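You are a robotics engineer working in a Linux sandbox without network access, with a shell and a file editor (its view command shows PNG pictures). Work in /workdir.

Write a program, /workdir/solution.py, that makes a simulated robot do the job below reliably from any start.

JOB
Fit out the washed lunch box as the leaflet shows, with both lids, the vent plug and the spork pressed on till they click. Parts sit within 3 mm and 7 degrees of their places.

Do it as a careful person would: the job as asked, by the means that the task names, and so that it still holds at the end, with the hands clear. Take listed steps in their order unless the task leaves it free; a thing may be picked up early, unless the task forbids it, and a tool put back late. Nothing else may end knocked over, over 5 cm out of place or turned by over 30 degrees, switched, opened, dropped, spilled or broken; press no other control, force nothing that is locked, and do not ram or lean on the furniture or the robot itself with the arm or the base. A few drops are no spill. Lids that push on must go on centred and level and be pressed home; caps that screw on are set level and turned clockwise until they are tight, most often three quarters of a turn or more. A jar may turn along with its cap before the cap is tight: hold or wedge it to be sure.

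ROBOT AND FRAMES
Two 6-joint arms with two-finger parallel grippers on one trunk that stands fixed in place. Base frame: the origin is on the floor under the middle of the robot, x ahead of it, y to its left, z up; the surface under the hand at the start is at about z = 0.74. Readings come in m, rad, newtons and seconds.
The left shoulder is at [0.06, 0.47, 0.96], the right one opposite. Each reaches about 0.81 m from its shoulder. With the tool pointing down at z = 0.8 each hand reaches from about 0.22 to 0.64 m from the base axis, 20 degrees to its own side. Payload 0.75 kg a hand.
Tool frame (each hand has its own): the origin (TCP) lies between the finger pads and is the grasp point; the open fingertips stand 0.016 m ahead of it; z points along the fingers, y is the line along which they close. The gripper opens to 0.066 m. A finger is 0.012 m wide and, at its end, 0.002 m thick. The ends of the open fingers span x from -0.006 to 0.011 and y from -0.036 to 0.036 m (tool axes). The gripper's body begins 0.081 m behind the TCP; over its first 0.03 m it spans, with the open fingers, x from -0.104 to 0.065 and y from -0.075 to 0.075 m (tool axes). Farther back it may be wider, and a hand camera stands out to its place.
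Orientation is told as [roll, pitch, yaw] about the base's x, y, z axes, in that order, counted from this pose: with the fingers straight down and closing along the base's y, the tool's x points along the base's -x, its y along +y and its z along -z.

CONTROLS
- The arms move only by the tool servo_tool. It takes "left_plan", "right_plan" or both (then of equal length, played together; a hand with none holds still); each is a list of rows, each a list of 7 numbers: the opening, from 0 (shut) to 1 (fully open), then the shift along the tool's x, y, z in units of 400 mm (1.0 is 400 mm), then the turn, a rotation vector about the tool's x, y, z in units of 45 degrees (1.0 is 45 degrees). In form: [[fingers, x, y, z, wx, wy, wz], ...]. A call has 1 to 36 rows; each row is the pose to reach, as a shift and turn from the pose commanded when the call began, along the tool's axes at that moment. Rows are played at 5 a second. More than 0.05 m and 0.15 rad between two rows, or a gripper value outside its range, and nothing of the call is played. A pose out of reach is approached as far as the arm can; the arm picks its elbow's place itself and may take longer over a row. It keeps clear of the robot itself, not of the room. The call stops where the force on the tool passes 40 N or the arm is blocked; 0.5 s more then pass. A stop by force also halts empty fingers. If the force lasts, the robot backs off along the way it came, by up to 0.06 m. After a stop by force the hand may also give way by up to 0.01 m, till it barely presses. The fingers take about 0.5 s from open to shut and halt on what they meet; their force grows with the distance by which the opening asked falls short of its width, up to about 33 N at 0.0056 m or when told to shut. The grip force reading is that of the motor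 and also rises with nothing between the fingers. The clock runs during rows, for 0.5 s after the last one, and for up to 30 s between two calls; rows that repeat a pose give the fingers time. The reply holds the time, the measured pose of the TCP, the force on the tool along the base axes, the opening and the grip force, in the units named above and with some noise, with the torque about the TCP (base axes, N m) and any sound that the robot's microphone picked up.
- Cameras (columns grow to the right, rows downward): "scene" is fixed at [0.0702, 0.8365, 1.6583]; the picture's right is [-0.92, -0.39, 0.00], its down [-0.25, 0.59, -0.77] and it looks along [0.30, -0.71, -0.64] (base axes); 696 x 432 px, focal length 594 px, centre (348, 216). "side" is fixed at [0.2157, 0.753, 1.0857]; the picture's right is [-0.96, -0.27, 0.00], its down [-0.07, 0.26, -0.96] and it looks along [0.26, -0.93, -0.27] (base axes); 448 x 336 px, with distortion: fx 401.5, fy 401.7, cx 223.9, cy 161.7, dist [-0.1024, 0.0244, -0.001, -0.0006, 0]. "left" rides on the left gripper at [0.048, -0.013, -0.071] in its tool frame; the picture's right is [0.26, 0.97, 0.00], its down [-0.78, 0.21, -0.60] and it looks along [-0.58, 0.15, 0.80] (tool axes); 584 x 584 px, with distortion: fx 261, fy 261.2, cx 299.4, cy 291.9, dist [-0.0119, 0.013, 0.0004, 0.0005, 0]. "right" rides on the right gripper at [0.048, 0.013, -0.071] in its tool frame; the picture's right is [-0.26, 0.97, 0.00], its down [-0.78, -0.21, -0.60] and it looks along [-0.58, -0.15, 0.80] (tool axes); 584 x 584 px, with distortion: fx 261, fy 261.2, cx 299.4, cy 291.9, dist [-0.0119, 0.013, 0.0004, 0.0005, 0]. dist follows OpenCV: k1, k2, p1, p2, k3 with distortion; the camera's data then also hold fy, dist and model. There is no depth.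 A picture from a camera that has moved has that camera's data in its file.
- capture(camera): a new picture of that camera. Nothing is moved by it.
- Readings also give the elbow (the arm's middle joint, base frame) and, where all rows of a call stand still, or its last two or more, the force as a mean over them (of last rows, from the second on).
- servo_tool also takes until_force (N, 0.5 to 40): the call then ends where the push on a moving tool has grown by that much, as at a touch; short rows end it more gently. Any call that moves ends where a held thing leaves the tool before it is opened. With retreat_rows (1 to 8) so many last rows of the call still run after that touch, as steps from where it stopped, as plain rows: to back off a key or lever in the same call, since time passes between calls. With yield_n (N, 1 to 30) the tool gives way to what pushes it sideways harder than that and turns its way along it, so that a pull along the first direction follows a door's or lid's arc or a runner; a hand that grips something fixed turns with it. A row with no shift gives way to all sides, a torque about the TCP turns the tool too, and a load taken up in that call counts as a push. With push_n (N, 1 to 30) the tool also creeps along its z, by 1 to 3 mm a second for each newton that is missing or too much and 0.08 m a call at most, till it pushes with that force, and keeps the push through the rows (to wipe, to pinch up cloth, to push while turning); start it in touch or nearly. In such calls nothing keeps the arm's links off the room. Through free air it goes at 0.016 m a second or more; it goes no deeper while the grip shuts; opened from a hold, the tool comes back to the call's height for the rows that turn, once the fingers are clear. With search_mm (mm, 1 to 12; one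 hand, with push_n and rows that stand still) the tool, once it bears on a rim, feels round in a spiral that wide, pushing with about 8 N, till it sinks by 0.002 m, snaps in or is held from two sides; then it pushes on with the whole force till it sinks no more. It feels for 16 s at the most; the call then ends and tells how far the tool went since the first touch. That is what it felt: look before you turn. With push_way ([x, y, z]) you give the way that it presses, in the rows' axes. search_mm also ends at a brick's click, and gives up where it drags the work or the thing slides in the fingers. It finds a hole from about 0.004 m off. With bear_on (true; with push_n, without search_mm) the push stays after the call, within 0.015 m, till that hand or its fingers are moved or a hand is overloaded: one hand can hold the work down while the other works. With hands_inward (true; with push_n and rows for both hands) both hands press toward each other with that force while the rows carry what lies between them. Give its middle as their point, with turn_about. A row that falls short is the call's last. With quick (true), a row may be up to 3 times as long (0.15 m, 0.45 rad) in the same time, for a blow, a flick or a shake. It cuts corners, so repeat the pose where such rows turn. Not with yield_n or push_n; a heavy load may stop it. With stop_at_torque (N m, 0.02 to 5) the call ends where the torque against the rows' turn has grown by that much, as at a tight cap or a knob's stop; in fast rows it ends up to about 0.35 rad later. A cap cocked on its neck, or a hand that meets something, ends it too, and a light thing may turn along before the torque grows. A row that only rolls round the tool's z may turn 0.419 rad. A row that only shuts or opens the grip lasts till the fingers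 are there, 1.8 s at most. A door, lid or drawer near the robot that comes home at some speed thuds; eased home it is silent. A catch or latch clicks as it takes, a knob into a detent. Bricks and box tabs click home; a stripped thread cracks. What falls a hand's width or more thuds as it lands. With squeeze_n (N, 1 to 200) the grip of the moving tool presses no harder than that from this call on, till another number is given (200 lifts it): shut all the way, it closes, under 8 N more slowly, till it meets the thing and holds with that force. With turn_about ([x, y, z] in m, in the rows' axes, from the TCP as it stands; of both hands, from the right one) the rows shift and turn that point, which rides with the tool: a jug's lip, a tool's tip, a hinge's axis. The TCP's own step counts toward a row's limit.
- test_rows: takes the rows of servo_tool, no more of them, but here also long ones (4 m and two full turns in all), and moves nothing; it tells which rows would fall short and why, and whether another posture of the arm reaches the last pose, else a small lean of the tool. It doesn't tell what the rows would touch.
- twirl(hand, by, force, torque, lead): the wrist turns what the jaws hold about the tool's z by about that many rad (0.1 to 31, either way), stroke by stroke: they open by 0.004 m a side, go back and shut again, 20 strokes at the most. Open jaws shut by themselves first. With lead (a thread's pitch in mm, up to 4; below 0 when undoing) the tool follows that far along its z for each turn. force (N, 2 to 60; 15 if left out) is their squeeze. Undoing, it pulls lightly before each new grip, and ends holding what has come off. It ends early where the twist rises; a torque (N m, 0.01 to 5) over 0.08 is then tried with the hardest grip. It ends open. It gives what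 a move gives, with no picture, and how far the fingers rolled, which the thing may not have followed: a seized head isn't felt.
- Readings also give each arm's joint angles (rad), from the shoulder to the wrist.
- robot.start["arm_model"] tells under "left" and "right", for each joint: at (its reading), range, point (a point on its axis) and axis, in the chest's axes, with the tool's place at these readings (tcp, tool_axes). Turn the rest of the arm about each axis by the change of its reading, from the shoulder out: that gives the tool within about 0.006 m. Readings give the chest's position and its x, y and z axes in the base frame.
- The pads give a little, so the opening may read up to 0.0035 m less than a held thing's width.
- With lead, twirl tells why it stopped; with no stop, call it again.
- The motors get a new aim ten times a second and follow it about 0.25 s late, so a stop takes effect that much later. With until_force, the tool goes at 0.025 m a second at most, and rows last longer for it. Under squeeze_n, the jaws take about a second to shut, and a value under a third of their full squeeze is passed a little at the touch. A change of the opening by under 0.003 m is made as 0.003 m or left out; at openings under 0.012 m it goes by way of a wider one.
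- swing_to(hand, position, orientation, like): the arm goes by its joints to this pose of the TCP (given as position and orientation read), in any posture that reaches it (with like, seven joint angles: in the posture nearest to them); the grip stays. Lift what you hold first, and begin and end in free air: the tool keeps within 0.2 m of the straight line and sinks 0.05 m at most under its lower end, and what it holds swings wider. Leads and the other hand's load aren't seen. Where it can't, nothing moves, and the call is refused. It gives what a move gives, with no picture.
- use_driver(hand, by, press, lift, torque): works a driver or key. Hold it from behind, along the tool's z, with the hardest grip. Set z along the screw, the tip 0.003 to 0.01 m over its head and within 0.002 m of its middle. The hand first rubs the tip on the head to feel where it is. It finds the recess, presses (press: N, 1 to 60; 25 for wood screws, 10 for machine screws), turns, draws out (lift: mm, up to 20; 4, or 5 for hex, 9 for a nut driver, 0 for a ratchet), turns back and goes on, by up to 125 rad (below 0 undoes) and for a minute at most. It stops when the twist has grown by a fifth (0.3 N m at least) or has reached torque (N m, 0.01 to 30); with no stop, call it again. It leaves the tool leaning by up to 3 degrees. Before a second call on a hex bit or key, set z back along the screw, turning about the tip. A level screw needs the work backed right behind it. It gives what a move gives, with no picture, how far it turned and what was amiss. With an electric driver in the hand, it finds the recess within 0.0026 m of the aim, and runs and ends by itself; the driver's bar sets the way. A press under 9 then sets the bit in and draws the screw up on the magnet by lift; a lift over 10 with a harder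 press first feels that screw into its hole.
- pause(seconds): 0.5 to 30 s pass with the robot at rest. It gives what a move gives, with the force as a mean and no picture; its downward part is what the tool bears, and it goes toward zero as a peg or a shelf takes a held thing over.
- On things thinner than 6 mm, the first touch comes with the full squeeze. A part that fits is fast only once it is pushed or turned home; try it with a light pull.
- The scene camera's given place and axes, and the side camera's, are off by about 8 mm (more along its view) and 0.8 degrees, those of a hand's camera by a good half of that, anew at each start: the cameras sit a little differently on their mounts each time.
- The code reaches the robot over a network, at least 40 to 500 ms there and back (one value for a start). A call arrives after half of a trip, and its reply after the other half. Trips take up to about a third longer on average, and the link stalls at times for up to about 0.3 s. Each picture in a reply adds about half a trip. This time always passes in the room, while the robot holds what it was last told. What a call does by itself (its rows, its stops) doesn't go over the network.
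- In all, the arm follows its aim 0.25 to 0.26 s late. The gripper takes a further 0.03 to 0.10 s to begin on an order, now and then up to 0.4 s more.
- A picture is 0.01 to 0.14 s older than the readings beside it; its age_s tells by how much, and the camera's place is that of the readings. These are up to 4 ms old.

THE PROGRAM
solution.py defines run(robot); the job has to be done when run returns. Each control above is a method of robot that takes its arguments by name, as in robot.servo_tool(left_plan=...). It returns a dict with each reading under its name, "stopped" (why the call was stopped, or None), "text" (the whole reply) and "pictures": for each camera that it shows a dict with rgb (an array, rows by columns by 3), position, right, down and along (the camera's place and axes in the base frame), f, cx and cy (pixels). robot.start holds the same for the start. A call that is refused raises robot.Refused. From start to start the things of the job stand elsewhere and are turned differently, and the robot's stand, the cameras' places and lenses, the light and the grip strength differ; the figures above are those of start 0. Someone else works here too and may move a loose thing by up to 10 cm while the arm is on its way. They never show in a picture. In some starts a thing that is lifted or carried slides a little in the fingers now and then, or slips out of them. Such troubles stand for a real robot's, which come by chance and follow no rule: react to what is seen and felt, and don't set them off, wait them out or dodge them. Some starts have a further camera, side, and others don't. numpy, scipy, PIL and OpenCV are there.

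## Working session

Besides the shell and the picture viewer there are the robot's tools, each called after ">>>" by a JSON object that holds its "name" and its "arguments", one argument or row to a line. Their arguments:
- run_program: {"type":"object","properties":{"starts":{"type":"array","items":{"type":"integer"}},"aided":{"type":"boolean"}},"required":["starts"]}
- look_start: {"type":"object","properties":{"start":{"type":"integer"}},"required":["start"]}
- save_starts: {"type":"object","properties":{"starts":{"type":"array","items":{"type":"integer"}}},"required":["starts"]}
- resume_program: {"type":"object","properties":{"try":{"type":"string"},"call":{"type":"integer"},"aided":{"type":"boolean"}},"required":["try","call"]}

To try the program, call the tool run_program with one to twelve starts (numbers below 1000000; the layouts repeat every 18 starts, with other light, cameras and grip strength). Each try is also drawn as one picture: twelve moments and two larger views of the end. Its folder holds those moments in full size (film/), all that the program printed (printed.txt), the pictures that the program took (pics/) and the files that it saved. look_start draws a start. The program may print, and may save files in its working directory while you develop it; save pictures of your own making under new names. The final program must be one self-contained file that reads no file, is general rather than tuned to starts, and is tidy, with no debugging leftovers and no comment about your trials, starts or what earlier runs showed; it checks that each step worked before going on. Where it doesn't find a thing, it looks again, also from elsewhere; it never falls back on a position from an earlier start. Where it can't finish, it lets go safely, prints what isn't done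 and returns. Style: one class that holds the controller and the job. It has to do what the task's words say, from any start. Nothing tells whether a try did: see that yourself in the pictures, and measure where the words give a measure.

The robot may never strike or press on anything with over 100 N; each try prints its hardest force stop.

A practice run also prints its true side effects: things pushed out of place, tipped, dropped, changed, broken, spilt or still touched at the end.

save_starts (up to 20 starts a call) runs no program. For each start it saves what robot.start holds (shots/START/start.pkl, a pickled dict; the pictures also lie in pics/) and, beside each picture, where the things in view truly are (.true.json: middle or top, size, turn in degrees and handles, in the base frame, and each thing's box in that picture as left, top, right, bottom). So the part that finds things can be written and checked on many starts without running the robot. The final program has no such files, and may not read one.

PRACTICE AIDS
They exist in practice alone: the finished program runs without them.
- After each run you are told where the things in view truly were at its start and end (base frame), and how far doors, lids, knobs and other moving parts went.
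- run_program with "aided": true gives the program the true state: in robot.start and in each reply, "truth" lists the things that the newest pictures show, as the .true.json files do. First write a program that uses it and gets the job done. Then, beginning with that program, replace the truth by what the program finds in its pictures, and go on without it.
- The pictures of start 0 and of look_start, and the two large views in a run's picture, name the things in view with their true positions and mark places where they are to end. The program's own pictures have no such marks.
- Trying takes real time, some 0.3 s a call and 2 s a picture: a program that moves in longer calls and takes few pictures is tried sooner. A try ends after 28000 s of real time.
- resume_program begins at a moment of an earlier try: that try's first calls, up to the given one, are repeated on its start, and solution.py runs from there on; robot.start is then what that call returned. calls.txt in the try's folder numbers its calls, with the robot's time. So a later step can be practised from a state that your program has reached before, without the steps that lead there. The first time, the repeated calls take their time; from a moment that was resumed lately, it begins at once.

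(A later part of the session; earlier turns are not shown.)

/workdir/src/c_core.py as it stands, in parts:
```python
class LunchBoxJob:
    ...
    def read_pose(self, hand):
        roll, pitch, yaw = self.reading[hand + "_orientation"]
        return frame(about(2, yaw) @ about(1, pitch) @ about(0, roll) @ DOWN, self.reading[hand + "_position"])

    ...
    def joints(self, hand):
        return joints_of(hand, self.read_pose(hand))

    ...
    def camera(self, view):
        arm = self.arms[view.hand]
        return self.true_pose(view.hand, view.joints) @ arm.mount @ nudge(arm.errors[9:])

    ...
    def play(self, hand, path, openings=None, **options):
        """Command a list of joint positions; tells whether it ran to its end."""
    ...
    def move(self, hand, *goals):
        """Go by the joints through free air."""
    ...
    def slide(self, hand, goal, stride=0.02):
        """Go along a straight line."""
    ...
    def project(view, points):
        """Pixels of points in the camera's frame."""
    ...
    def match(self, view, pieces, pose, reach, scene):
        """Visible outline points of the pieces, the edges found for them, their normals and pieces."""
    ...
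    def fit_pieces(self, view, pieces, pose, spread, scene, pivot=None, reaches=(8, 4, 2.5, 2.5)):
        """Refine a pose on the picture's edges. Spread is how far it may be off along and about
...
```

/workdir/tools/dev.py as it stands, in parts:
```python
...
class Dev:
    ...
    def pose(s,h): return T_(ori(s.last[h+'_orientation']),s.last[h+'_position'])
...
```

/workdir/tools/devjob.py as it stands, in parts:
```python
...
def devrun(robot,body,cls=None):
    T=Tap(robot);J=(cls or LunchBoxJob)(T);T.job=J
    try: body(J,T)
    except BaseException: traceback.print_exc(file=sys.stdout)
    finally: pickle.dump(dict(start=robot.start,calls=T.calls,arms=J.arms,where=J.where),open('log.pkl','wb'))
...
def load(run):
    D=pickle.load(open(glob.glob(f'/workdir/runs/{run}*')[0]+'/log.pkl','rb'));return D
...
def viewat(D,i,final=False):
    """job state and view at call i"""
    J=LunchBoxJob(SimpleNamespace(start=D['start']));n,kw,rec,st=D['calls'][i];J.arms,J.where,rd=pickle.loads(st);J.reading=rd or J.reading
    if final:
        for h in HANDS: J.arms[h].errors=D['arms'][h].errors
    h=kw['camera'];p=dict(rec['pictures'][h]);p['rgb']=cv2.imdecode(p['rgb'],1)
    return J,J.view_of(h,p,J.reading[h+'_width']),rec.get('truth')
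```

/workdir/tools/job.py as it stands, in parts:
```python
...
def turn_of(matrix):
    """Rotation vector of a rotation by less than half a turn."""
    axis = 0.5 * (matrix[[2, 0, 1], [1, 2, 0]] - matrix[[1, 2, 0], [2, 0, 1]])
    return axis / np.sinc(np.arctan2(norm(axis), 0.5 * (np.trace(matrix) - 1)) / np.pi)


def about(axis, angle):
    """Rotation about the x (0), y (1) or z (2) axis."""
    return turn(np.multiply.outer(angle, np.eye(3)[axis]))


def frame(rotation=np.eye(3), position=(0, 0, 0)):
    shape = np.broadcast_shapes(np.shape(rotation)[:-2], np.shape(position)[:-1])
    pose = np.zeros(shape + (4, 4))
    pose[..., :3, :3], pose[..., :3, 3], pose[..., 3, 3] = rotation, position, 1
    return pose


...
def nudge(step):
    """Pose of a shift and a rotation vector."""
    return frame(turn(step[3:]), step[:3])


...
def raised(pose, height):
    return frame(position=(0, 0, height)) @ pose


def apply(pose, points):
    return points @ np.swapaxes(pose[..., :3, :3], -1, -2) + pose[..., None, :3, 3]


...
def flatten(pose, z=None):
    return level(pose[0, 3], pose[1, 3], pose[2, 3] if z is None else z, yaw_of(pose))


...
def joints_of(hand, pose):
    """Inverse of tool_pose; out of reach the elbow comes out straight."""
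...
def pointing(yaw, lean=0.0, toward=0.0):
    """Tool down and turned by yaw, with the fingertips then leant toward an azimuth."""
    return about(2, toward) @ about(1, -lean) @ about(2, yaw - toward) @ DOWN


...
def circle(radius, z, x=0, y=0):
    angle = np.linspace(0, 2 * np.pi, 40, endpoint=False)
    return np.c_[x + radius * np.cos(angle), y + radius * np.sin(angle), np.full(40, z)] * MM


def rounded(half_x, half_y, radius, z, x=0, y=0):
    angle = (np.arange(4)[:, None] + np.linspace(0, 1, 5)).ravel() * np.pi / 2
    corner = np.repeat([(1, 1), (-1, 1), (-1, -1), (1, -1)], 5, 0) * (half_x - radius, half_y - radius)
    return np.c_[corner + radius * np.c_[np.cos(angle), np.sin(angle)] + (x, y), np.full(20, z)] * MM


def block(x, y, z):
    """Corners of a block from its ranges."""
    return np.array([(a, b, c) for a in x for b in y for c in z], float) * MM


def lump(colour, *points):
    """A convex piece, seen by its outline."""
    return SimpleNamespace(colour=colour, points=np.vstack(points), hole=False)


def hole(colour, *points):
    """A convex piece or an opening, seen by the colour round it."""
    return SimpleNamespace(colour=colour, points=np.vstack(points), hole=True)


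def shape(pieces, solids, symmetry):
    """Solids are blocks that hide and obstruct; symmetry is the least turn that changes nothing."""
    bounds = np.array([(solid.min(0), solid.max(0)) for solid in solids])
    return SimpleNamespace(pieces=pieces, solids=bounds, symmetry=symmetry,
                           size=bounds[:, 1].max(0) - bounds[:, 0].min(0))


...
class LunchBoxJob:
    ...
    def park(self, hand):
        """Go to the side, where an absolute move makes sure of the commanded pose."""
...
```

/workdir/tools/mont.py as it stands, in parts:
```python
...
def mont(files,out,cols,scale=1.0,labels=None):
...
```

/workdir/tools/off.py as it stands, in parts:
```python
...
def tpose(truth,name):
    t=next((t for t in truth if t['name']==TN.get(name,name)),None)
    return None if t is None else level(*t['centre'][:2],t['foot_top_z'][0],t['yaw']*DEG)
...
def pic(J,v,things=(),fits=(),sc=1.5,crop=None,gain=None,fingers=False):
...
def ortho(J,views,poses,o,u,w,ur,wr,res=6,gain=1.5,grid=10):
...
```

```bash
cd /workdir/tools; cat >> devjob.py <<'E'
def trace(D):
    """commanded and measured joints after every motion call"""
    J=LunchBoxJob(SimpleNamespace(start=D['start']));aim={h:J.arms[h].aim for h in HANDS};out=[]
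    for i,(n,kw,rec,st) in enumerate(D['calls']):
        if n=='capture':continue
        J.reading=rec
        if n=='servo_tool':
            h=[k for k in kw if k.endswith('_plan')][0][:-5];aim[h]=aim[h]@nudge(np.array(kw[h+'_plan'][-1][1:])*ROW_UNITS)
            if rec['stopped']:aim[h]=J.read_pose(h)
            out.append(SimpleNamespace(i=i,h=h,cmd=joints_of(h,aim[h]),q=J.joints(h),aim=aim[h],pose=J.read_pose(h),rec=rec,rows=len(kw[h+'_plan'])))
    return out
E
cat > o4.py <<'E'
from devjob import *
np.set_printoptions(precision=1)
T=trace(load('010'))
for a,b in list(zip(T[-22:],T[-21:])):
    print(b.i,b.h[0],b.rows,'dcmd',(b.cmd-a.cmd)*1000,'dq',(b.q-a.q)*1000,'lag',(b.q-b.cmd)[:5]*1000,'dP',(b.aim-a.aim)[:3,3]*1000,(b.pose-a.pose)[:3,3]*1000)
print(b.q)
E
python o4.py
```

```text
178 l 4 dcmd [ -0.    0.9  65.    0.  -65.9  -0. ] dq [  0.5  -6.1  78.1  -2.2 -71.9  -0.8] lag [ 2.5 30.6 21.9 -4.  -9.5] dP [  0.5  -0.8 -20. ] [ -0.6   0.6 -19.9]
179 l 2 dcmd [  0.    8.4 -19.9   2.5  11.5   0.2] dq [ -0.8   0.9 -21.4   1.2  12.9  -2.1] lag [ 1.7 23.1 20.4 -5.3 -8.1] dP [ 1.  -0.5  1.1] [ 0.9 -1.6  6. ]
180 l 2 dcmd [ 0.8  7.5  1.5  1.3 -1.4  2.3] dq [ 0.6 -0.5 -8.1  4.   3.7  1.8] lag [ 1.5 15.1 10.8 -2.6 -3. ] dP [ 0.2  0.9 -4.9] [ 1.5 -0.1  2.8]
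181 l 2 dcmd [ 0.2  8.   9.6 -2.7 -5.1  0.5] dq [ 0.3 10.9 -9.3 -1.9  8.8  2.1] lag [ 1.6 18.  -8.1 -1.9 10.9] dP [-1.3  1.  -7.8] [-0.7  0.6 -3.7]
182 l 2 dcmd [ -0.1  -2.9  18.9  -0.8 -13.9  -1.7] dq [ -0.9   4.3  28.7   1.6 -20.9  -3.3] lag [ 0.8 25.1  1.7  0.5  4. ] dP [-0.6  0.5 -4. ] [ -1.5   1.7 -11.2]
183 l 2 dcmd [ 0.8 -7.1 -9.8 -2.4  6.9  1.7] dq [  2.1  -2.7 -24.4  -4.8  21.5   5.4] lag [  2.2  29.6 -12.9  -1.8  18.5] dP [ 0.7 -1.   7.2] [ 0.9 -0.7  8.9]
184 l 2 dcmd [ -1.3  -4.4  14.6   2.4 -14.5  -3.7] dq [  0.5   4.7  32.    1.1 -31.3  -3.9] lag [ 3.9 38.7  4.5 -3.1  1.8] dP [-0.1 -0.5 -1.7] [ -0.2   1.1 -12.4]
185 l 3 dcmd [  1.7  41.5 -52.8   0.   26.7   1.7] dq [ -0.4  18.7 -61.1   0.2  35.2   1.1] lag [ 1.8 15.9 -3.8 -2.9 10.3] dP [ 1.7 -0.7 -8.7] [ 2.1 -3.2  7.4]
186 l 2 dcmd [  0.3  -9.5  17.8   1.1 -10.8   0.7] dq [ 0.4  1.7 -3.3 -0.   1.6  0.5] lag [  1.9  27.1 -24.9  -3.9  22.7] dP [0.  0.6 0.3] [0.3 0.  0. ]
187 l 2 dcmd [ -0.1 -11.2  21.1   1.1 -12.5   0.3] dq [  1.2   1.4  36.    0.9 -26.4   1.8] lag [ 3.3 39.6 -9.9 -4.1  8.8] dP [-0.3  0.7  0.3] [ -0.7   2.5 -11.7]
188 l 2 dcmd [ -1.3 -12.6 -14.9   0.1  13.9  -1.5] dq [ 0.5 -7.6 -6.6 -1.8  9.5 -0.8] lag [ 5.1 44.6 -1.6 -6.   4.4] dP [ 0.2 -1.5 12. ] [ 0.2 -0.3  6.5]
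189 l 2 dcmd [-1.9 -4.9 -8.3  1.9  4.4 -0.7] dq [  0.3  -2.2 -16.    3.4   6.6   0.8] lag [ 7.3 47.3 -9.3 -4.4  6.6] dP [ 0.1 -1.4  5.6] [ 2.  -1.3  6.2]
190 l 2 dcmd [-2.1 -2.8  7.7 -1.5 -2.2 -1.5] dq [ -3.  -17.9  33.4   1.4 -17.3  -3.7] lag [ 6.4 32.2 16.5 -1.5 -8.5] dP [-1.8 -0.3 -0.7] [-2.2  0.4  0.5]
191 l 2 dcmd [  0.9  15.1 -25.8  -2.9  15.1   2.1] dq [ -0.3  -4.3 -40.3  -1.3  29.1  -0.3] lag [ 5.2 12.8  1.9  0.1  5.5] dP [ 0.4 -0.7 -1.2] [ 1.3 -2.5 14.8]
192 l 5 dcmd [   0.    48.2 -177.5   -0.   155.2   -0. ] dq [   0.3   45.7 -165.3   -2.7  145.8    4.1] lag [ 5.6 10.3 14.2 -2.5 -3.9] dP [-2.1  2.9 24.4] [-2.1  2.3 22.3]
193 l 2 dcmd [ 0.8 -3.9  2.3  1.  -4.6 -1.7] dq [-0.2  7.8  1.9  2.  -4.7 -7.4] lag [ 4.5 22.  13.7 -1.5 -4. ] dP [ 1.  -0.2  1.7] [ 0.3  0.1 -5.2]
194 l 2 dcmd [  1.  -11.7   0.4  -1.    0.1   5.6] dq [  0.4  -5.8 -11.9  -2.5   8.1   9.9] lag [ 3.9 28.   1.4 -3.   4. ] dP [ 0.6 -0.2  6.9] [ 0.2 -0.7  7. ]
195 l 2 dcmd [ 0.6 -6.  12.3  1.5 -8.  -4.2] dq [ -0.3  -4.9  31.8   2.3 -23.3  -6.1] lag [  3.   29.1  21.   -2.2 -11.4] dP [ 0.5  0.4 -0.1] [ 0.1  0.3 -6.6]
196 l 2 dcmd [  0.9  -1.  -19.5  -0.8  15.3   1.9] dq [  0.5  -5.5 -57.   -0.8  39.7   1. ] lag [  2.6  24.6 -16.5  -2.2  13. ] dP [0.3 0.3 6.5] [ 0.9 -1.  20.4]
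197 l 2 dcmd [  0.4   4.4  37.5  -0.  -24.4   0.8] dq [ -0.   17.1  62.2  -0.8 -41.6  -0.3] lag [ 2.1 37.2  8.3 -3.  -4.3] dP [ -0.4   1.  -14. ] [ -1.7   2.1 -28.9]
198 l 2 dcmd [  0.4 -12.6 -24.8   0.8  17.3   1.2] dq [  0.1 -11.7 -33.9   0.5  28.9   1.9] lag [ 1.8 38.2 -0.8 -3.2  7.4] dP [ 0.9 -0.5 15. ] [ 0.5 -0.4 17.1]
[-0.9  1.1  0.4  0.   1.7 -1. ]
```

```bash
cd /workdir; cat > solution.py <<'E'
import sys; sys.path.insert(0,'/workdir/tools')
from devjob import *
def body(J,T):
    np.set_printoptions(precision=1)
    h='right';J.park(h);g=frame(pointing(0.5),(.50,-.15,.89));J.move(h,g);J.slide(h,raised(g,-.03));q0=joints_of(h,J.arms[h].aim);m0=J.joints(h);print(q0,m0)
    for j,amp in ((4,3),(3,3),(0,2),(1,8),(2,6),(None,0)):
        o=[];m0=J.joints(h)
        for s in (1,2,3,4,5,4,3,2,1,0,-1,-2,-1,0) if j is not None else (0,)*6:
            q=q0.copy()
            if j is not None:q[j]+=s*amp*MM
            J.play(h,[q,q]);o.append((J.joints(h)-m0)*1000)
        print('joint',j,amp);print(np.array(o).T[:5].round().astype(int))
def run(robot): devrun(robot,body)
E
```

```text
(no output)
```

>>> {"name": "run_program", "arguments": {
  "starts": [4]
}}

```text
start 4: the program ran to its end; ended at 89 s after 80 calls; force stops 0; side effects: none; picture: runs/011_start4/film.png
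truly, at the start (base frame, m): lunch box middle [0.463, -0.058, 0.77], turned -36.0 degrees; dressing pot middle [0.452, 0.288, 0.76], turned -3.0 degrees; long divider middle [0.556, 0.185, 0.774], turned -83.0 degrees; short divider middle [0.516, 0.18, 0.774], turned -83.0 degrees; ice pack middle [0.316, 0.262, 0.751], turned 156.0 degrees; dressing pot lid middle [0.359, 0.153, 0.746], turned 75.0 degrees; lunch box lid middle [0.644, -0.345, 0.757], turned 79.0 degrees; vent plug middle [0.293, -0.068, 0.75], turned -57.0 degrees; spork middle [0.43, -0.305, 0.757], turned -65.0 degrees; spork rest middle [0.428, -0.3, 0.746], turned -65.0 degrees; peg rack middle [0.537, 0.183, 0.755], turned -83.0 degrees
truly, at the end (base frame, m): lunch box middle [0.463, -0.058, 0.77], turned -36.0 degrees; dressing pot middle [0.452, 0.288, 0.76], turned -3.0 degrees; long divider middle [0.556, 0.185, 0.774], turned -83.0 degrees; short divider middle [0.516, 0.18, 0.774], turned -83.0 degrees; ice pack middle [0.316, 0.262, 0.751], turned 156.0 degrees; dressing pot lid middle [0.359, 0.153, 0.746], turned 75.0 degrees; lunch box lid middle [0.644, -0.345, 0.757], turned 79.0 degrees; vent plug middle [0.293, -0.068, 0.75], turned -57.0 degrees; spork middle [0.43, -0.305, 0.757], turned -65.0 degrees; spork rest middle [0.428, -0.3, 0.746], turned -65.0 degrees; leaflet middle [0.781, 0.025, 0.873], turned -97.0 degrees; peg rack middle [0.537, 0.183, 0.755], turned -83.0 degrees
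[ 0.6  0.8  1.  -0.   1.3  0.1] [0.6 0.8 1.  0.  1.3 0.1]
joint 4 3
[[  0   1   1   1   1   1   1   1   1   1   1   1   1   1]
 [  0   0   1   0   5   5   5   4   5   5   7   6   6   6]
 [  4   6   5   7   3   5   5   6   4   5   4   6  12  11]
 [ -2  -2  -3  -3  -2  -3  -3  -3  -2  -2  -4  -4  -2  -2]
 [ -2  -3   0  -2  17   8   8   7   1   0  -8  -9 -12  -9]]
joint 3 3
[[ 0  0  1  1  1  1  0  1  1  0  0  0  0  0]
 [ 0  0  2  1  1  1  0  0  1  1  1  1  0  0]
 [ 0  1  1  2  1  1  2  1  0  0  0 -1  1  0]
 [ 0  0  7  7 14 14  7  7  7  1  1  1  1  1]
 [ 0 -1  1  0  4  4  4  5  6  5  5  6  3  4]]
joint 0 2
[[ 1  2  6  7  7  9  9  7  5  3  0 -1 -1 -1]
 [ 1  2  0 -1  1  1  1  2  2  0  2  2  1  1]
 [-2 -4  1  2 -3 -4 -4 -4 -6  0 -3 -4 -1 -4]
 [-1 -1 -2 -2 -1 -1 -1  0  0  0 -2 -2 -2 -1]
 [ 1  0 -4 -5  4  3  3  2  3 -3  4  6  3  4]]
joint 1 8
[[ 0  1  0  1  0  1  0  1  0  0  1  1  1  1]
 [ 0  6 13 25 28 26 26 25 26 25 16 14 14 14]
 [ 1  0 -1  0  1  3  2 -3 -6 -5 -7 -8 -6 -6]
 [ 0  2  2  0  1  1  1  1  3  2  0  1  1 -1]
 [-2 -6 -5 -1 -8 -3 -2 -4  6  1  0  6 -3  4]]
joint 2 6
[[  0   0   0   0   1   0   0   0   0   1   0   0   0   1]
 [  0  -2  -2  -2  -3  -3  -3  -3  -3  -3  -5  -6  -5  -5]
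 [  5  19  20  27  42  39  31  25  16   5   5  -8  -2  -2]
 [  0   1   1   0   0   1   1   0   1   2   3   2   2   2]
 [ -6 -13 -11  -8 -17 -10  -7  -8  -7   0  -9  -1  -5  -6]]
joint None 0
[[ 0  0  0  0  1  1]
 [-1 -1 -1 -2 -2 -1]
 [ 1  2  2  4  4  3]
 [ 0  0  0  0  0 -1]
 [ 0 -1 -1 -2 -2  0]]
```

```bash
cd /workdir/tools; cat > o4.py <<'E'
from devjob import *
np.set_printoptions(precision=1,linewidth=220)
T=trace(load('011'))[-77:];A=about(2,-T[0].q[0])
for k in range(5):
    S=T[1+14*k:15+14*k];print('joint',(4,3,0,1,2)[k])
    c=np.array([A@(s.aim-T[0].aim)[:3,3] for s in S])/MM;m=np.array([A@(s.pose-T[0].pose)[:3,3] for s in S])/MM
    o=np.array([A@turn_of(s.pose[:3,:3]@s.aim[:3,:3].T) for s in S])/MM
    for a in ((0,2),(1,),(0,1),(0,2),(0,2))[k]: print('rtz'[a],'cmd',c[:,a]);print('  got',m[:,a])
    print('  pitch err',o[:,1].round())
E
python o4.py
```

```text
joint 4
r cmd [-0.6 -1.2 -1.8 -2.4 -3.  -2.4 -1.8 -1.2 -0.6  0.   0.6  1.2  0.6 -0. ]
  got [-0.7 -0.9 -1.4 -1.6 -4.7 -3.4 -3.3 -3.5 -1.8 -1.9 -0.4 -0.5 -1.4 -1.9]
z cmd [-0. -0. -0. -0. -0. -0. -0. -0. -0. -0.  0.  0.  0. -0.]
  got [-1.2 -1.5 -1.9 -2.2 -3.4 -3.8 -4.1 -4.1 -4.1 -4.2 -5.  -5.1 -6.5 -6.6]
  pitch err [11.  8.  8.  5. 21. 17. 20. 23. 19. 22. 18. 21. 20. 20.]
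joint 3
t cmd [ 0.6  1.2  1.7  2.3  2.9  2.3  1.7  1.2  0.6 -0.  -0.6 -1.2 -0.6 -0. ]
  got [0.1 0.2 1.9 1.9 3.4 3.4 1.8 1.8 1.8 0.5 0.5 0.4 0.4 0.4]
  pitch err [20. 20. 23. 23. 26. 26. 26. 26. 26. 26. 26. 26. 24. 24.]
joint 0
r cmd [-0. -0. -0. -0. -0. -0. -0. -0. -0.  0.  0. -0.  0.  0.]
  got [-2.4 -1.8 -2.  -2.1 -2.8 -2.4 -2.3 -2.  -1.9 -2.1 -2.7 -3.1 -3.  -2.7]
t cmd [ 1.1  2.2  3.3  4.4  5.5  4.4  3.3  2.2  1.1 -0.  -1.1 -2.2 -1.1 -0. ]
  got [ 0.5  1.4  3.5  4.   4.1  4.8  4.8  4.3  3.   1.9  0.1 -0.5 -0.5 -0.5]
  pitch err [24. 22. 20. 20. 26. 24. 24. 23. 23. 21. 26. 28. 26. 26.]
joint 1
r cmd [-0.8 -1.6 -2.5 -3.4 -4.3 -3.4 -2.5 -1.6 -0.8 -0.   0.8  1.5  0.8 -0. ]
  got [-2.4 -2.3 -3.1 -5.4 -4.6 -6.  -5.9 -4.1 -5.1 -4.4 -2.7 -3.2 -2.  -3.5]
z cmd [ -4.4  -8.7 -13.1 -17.4 -21.7 -17.4 -13.1  -8.7  -4.4  -0.    4.4   8.7   4.4  -0. ]
  got [ -6.5  -9.9 -13.4 -19.9 -22.  -21.3 -21.2 -19.4 -18.9 -18.5 -13.4 -11.8 -12.3 -12.4]
  pitch err [16. 11. 10. 18.  7. 20. 28. 29. 44. 47. 44. 54. 39. 38.]
joint 2
r cmd [-1.6 -3.3 -4.9 -6.6 -8.2 -6.6 -4.9 -3.3 -1.6 -0.   1.6  3.2  1.6 -0. ]
  got [ -3.5  -6.1  -6.6  -9.3 -11.7 -12.2 -10.5  -8.6  -6.4  -4.4  -2.3  -0.5  -1.2  -1.3]
z cmd [-1.8 -3.5 -5.2 -7.  -8.7 -7.  -5.2 -3.5 -1.8 -0.   1.8  3.5  1.8 -0. ]
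  got [-13.6 -17.  -17.1 -19.1 -22.5 -22.  -19.7 -17.7 -15.5 -12.2 -11.2  -7.   -9.2  -9.2]
  pitch err [30. 31. 27. 31. 30. 40. 41. 40. 39. 40. 35. 36. 32. 26.]
```

```bash
cd /workdir/tools; cat > o3.py <<'E'
from devjob import *
D=load('010');J,_,tr=viewat(D,45,True);TR=D['start']['truth']+tr
G=D['where']['box']@inv(tpose(TR,'box'))
def vs(idx): return [viewat(D,i,True)[1] for i in idx]
if __name__=='__main__':
    V=vs([45,47,49,51,53,55,57]);P=[G@tpose(TR,'lid')]*7
    W=vs([60,62,64,66,68]);Q=[G@tpose(TR,'spork')]*7
    a=ortho(J,V,P,(0,0,6),(1,0,0),(0,1,0),(-102,102),(-66,66),4.5)
    b=ortho(J,V,P,(0,0,16),(1,0,0),(0,1,0),(-102,102),(-66,66),4.5)
    c=ortho(J,W,Q,(0,0,8),(1,0,0),(0,1,0),(-76,76),(-26,26),6)
    d=ortho(J,W,Q,(0,0,0),(1,0,0),(0,1,0),(-76,76),(-26,26),6)
    mont([a,b,c,d],'../view/a.png',2)
    mont([pic(J,v,crop=(100,0,500,280),sc=1.15) for v in V[1::3]+V[2:4]+W[1:5:3]+vs([72,83])],'../view/b.png',4)
E
python o3.py
```

```text
(no output)
```

View /workdir/view/a.png

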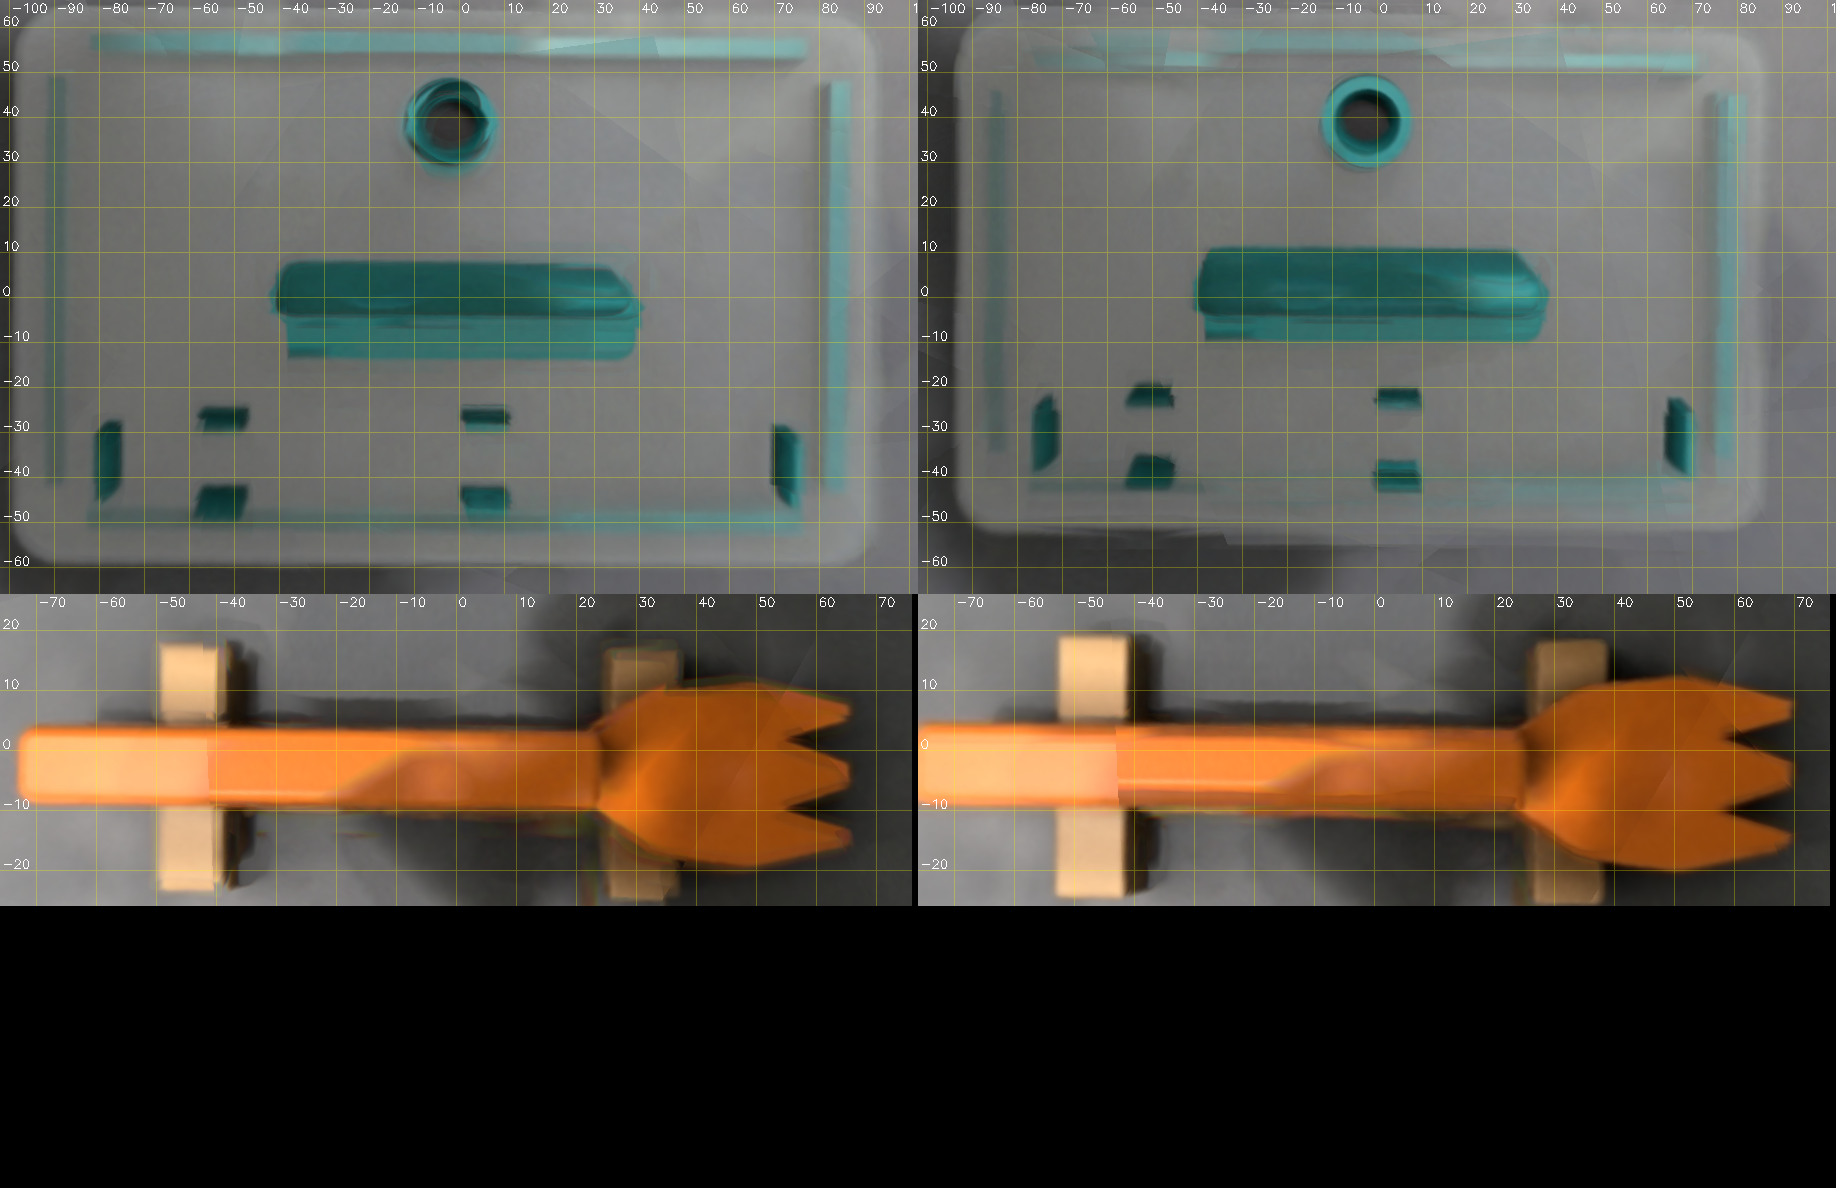

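View /workdir/view/b.png

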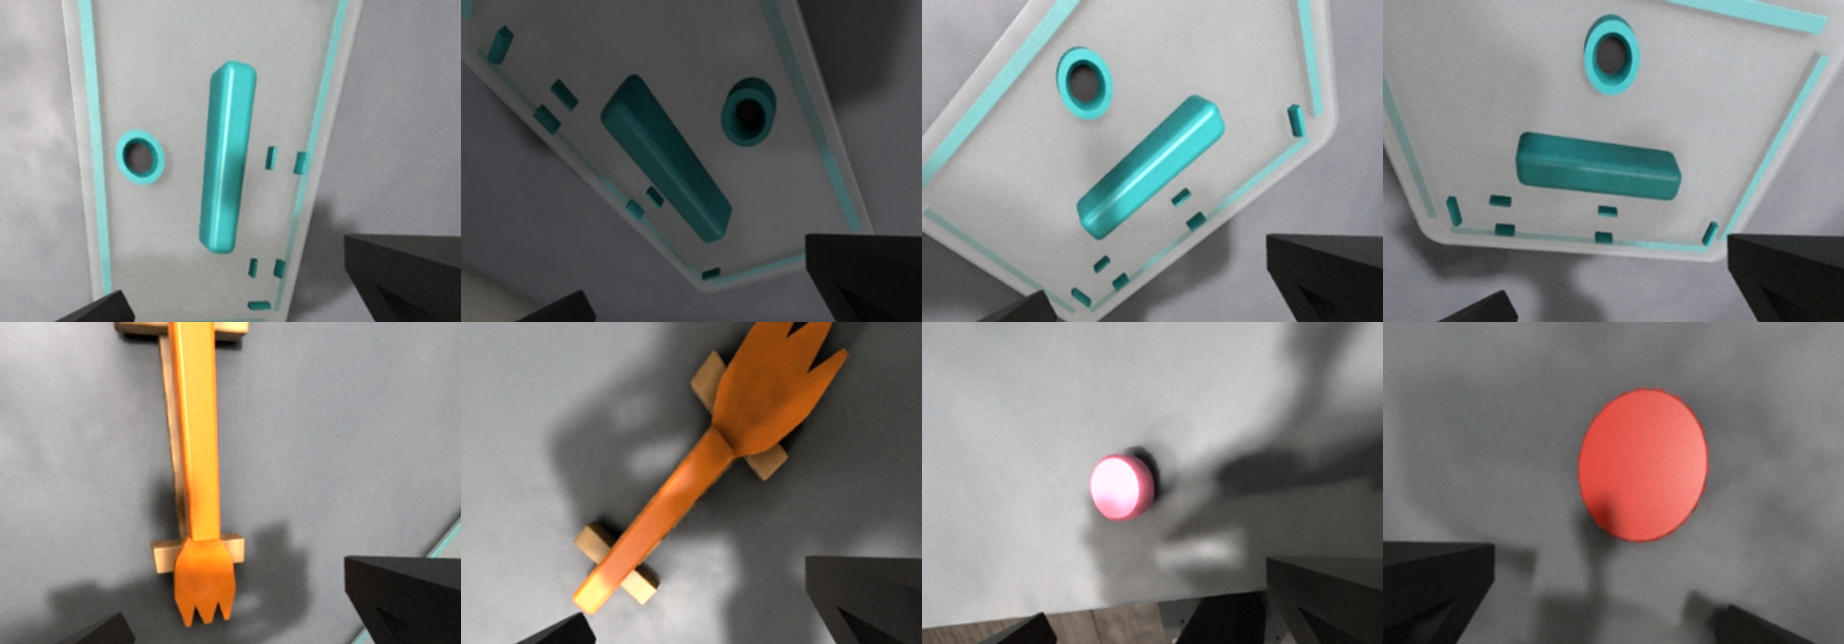

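```bash
cd /workdir/tools; cat > meas.py <<'E'
from devjob import *
def undist(J,v,px):
    r=np.c_[(px-v.centre)/v.focal,np.ones(len(px))]
    for _ in range(3): r[:,:2]+=(px-J.project(v,r))/v.focal
    return r[:,:2]*v.focal[0]
def sdist(v,pts,T,px):
    q=apply(T,pts);uv=q[:,:2]/q[:,2:]*v.focal[0];i=cv2.convexHull(np.float32(uv),returnPoints=False)[:,0];a=uv[i];e=np.roll(a,-1,0)-a;ok=norm(e,axis=1)>1e-6;a,e=a[ok],e[ok]
    n=e[:,::-1]*(1,-1)/norm(e,axis=1,keepdims=True);return ((px[:,None]-a)*n).sum(-1).max(1)
def measure(J,views,pose,make,par,solids=None,name='tmp',reaches=(6,4,3,2.5),fixed=(),pv=(.6*MM,.15*DEG),gauge=(9,9,.01,.01,.01,9)):
    keys=[k for k in par if k not in fixed];p0=np.array([par[k] for k in keys],float);x=np.r_[p0,np.zeros(6+6*len(views))];n=len(keys);U=np.array([MM]*3+[DEG]*3)
    def unpack(x): return {**par,**dict(zip(keys,x[:n]))},[pose@nudge(x[n:n+6]*U)@nudge(x[n+6+6*k:n+12+6*k]*U) for k in range(len(views))]
    for reach in reaches:
        P,Ts=unpack(x);pcs=make(P);SHAPES[name]=shape(pcs,solids or [block((0,1),(0,1),(-90,-89))],360);M=[]
        for v,T in zip(views,Ts):
            s,e,nn,num=J.match(v,pcs,T,reach,{name:T});ok=np.isfinite(e[:,0]);M.append((undist(J,v,e[ok]),num[ok,0].astype(int),inv(J.camera(v))))
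        def res(x):
            P,Ts=unpack(x);pcs=make(P);o=[]
            for v,T,(px,num,C) in zip(views,Ts,M): o+=[sdist(v,pcs[k].points,C@T,px[num==k]) for k in np.unique(num)]
            return np.r_[np.concatenate(o),(x[:n]-p0)*.15,x[n:n+6]/gauge,3*(x[n+6:].reshape(-1,6)*U/np.repeat(pv,3)).ravel()]
        r=least_squares(res,x,loss='cauchy',f_scale=max(.5,reach/4),max_nfev=8,diff_step=None,x_scale=1.);x=r.x
    P,Ts=unpack(x);print(name,'med',np.median(abs(r.fun)).round(2),{k:round(float(P[k]),1) for k in keys},'pose',x[n:n+6])
    return P,Ts,make(P)
def bar(hx,hy,r,z0,z1,x=0,y=0):
    """rounded on all edges"""
    return np.vstack([rounded(hx-r*(1-c),hy-r*(1-c),max(r*c,.01),z,x,y) for c,s in((1,0),(.87,.5),(.5,.87),(0.02,1)) for z in(z0+r*(1-s),z1-r*(1-s))])
E
cat > o5.py <<'E'
from meas import *
from o3 import *
J.where={}
V=vs([45,47,49,51,53,55,57]);P=frame(position=(-.0025,-.002,0))@G@tpose(TR,'lid')
def lid(p):
    o=[lump('teal',bar(p['hx'],p['hy'],p['hr'],p['hz0'],34)),lump('teal',circle(p['cr'],p['z'],0,p['cy']),circle(p['cr'],p['cz'],0,p['cy']))]
    o+=[lump('teal',block((x-p['kl'],x+p['kl']),(p['sy']+s*p['k0'],p['sy']+s*p['k1']),(p['z'],p['kz']))) for x in(p['ka'],p['kb']) for s in(-1,1)]
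    o+=[lump('teal',block((s*p['e0'],s*p['e1']),(p['sy']-p['ew'],p['sy']+p['ew']),(p['z'],p['ez']))) for s in(-1,1)]
    o+=[lump('pale teal',block((-p['lx'],p['lx']),(s*p['y0'],s*p['y1']),(0,p['lz']))) for s in(-1,1)]
    o+=[lump('pale teal',block((s*p['x0'],s*p['x1']),(-p['ly'],p['ly']),(0,p['lz']))) for s in(-1,1)]
    return o
par=dict(hx=37,hy=6,hr=2.5,hz0=9,cr=10,z=10,cy=38,cz=18,kl=5,sy=-36,k0=7.5,k1=10,kz=16,ka=-48,kb=9,e0=71.5,e1=74,ew=8,ez=16,lx=79,y0=53,y1=55.5,lz=7,x0=87,x1=89.5,ly=45)
f=J.fit_pieces(V[1],lid(par),P,STANDING,{},reaches=(12,8,5,3));P=flatten(f.pose,TABLE)
p,Ts,pcs=measure(J,V,P,lid,par,name='lid')
ims=[pic(J,v,[(pcs,T)],crop=(130,10,470,250),sc=1.9) for v,T in list(zip(V,Ts))[1::2]]
W=vs([60,62,64,66,68]);Q=G@tpose(TR,'spork')@frame(position=(-.003,-.003,0))
def spork(p):
    h=[(p['x1'],6.5,p['za']),(p['x1'],6.5,p['zb']),(38,p['w1'],p['z1']),(51,p['w2'],p['z2']),(p['xt'],p['w3'],p['z3'])]
    return [lump('orange',bar(p['hx'],p['hy'],p['hr'],p['z0'],p['zt'],p['hc'])),lump('orange',np.array([(x,s*y,z) for x,y,z in h for s in(-1,1)])*MM)]
p,Ts,pcs=measure(J,W,Q,spork,dict(hx=48,hy=6.5,hr=1.5,z0=0,zt=10,hc=-22,x1=26,za=3,zb=9,w1=13.5,z1=7,w2=15.5,z2=7,xt=69,w3=11,z3=8),name='spork',fixed=('hc',))
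ims+=[pic(J,v,[(pcs,T)],crop=(130,10,470,250),sc=1.9) for v,T in list(zip(W,Ts))[::2]]
mont(ims,'../view/a.png',3)
for nm,idx,mk,par in (('plug',[70,72],lambda p:[lump('pink',circle(p['r'],p['z0']),circle(p['r'],20))],dict(r=10,z0=8)),
  ('pot',[75,77,79],lambda p:[lump('white',circle(p['r'],p['z'])),hole('white',circle(p['ri'],p['z']))],dict(r=19,ri=16,z=40)),
  ('pot lid',[81,83],lambda p:[lump('red',circle(p['r'],p['z0']),circle(p['r'],p['z']))],dict(r=22.5,z0=0,z=12)),
  ('ice pack',[85,87,89],lambda p:[lump('blue',bar(p['a'],p['b'],p['r'],0,p['z']))],dict(a=21,b=47,r=4,z=22))):
    measure(J,vs(idx),flatten(D['where'][nm],TABLE),mk,par,name=nm)
E
python o5.py
```

```text
lid med 0.15 {'hx': 41.8, 'hy': 7.9, 'hr': 5.8, 'hz0': 4.3, 'cr': 11.5, 'z': 5.4, 'cy': 41.6, 'cz': 14.7, 'kl': 5.5, 'sy': -41.5, 'k0': 8.6, 'k1': 11.3, 'kz': 12.4, 'ka': -55.7, 'kb': 9.2, 'e0': 82.2, 'e1': 85.4, 'ew': 7.8, 'ez': 12.1, 'lx': 92.7, 'y0': 59.1, 'y1': 64.2, 'lz': 0.1, 'x0': 98.6, 'x1': 103.7, 'ly': 53.2} pose [  3.44  -5.76 -19.62  -2.06   0.26   0.04]
spork med 0.16 {'hx': 48.4, 'hy': 6.4, 'hr': 3.1, 'z0': 5.1, 'zt': 11.7, 'x1': 24.3, 'za': 0.5, 'zb': 7.3, 'w1': 14.6, 'z1': 0.7, 'w2': 15.9, 'z2': 3.7, 'xt': 69.9, 'w3': 12.1, 'z3': 2.6} pose [ 1.17 -0.34 -0.    0.   -0.   -0.7 ]
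plug med 0.11 {'r': 9.9, 'z0': 9.3} pose [-0.2   0.32 -0.    0.   -0.   -0.69]
pot med 0.15 {'r': 19.4, 'ri': 16.1, 'z': 40.0} pose [-0.74 -0.68 -0.    0.    0.    0.09]
pot lid med 0.27 {'r': 23.5, 'z0': -0.0, 'z': 6.4} pose [-0.67 -1.31 -0.    0.   -0.   -1.06]
ice pack med 0.11 {'a': 20.2, 'b': 46.3, 'r': 3.8, 'z': 24.2} pose [ 0.32  1.97  0.   -0.    0.    0.01]
```

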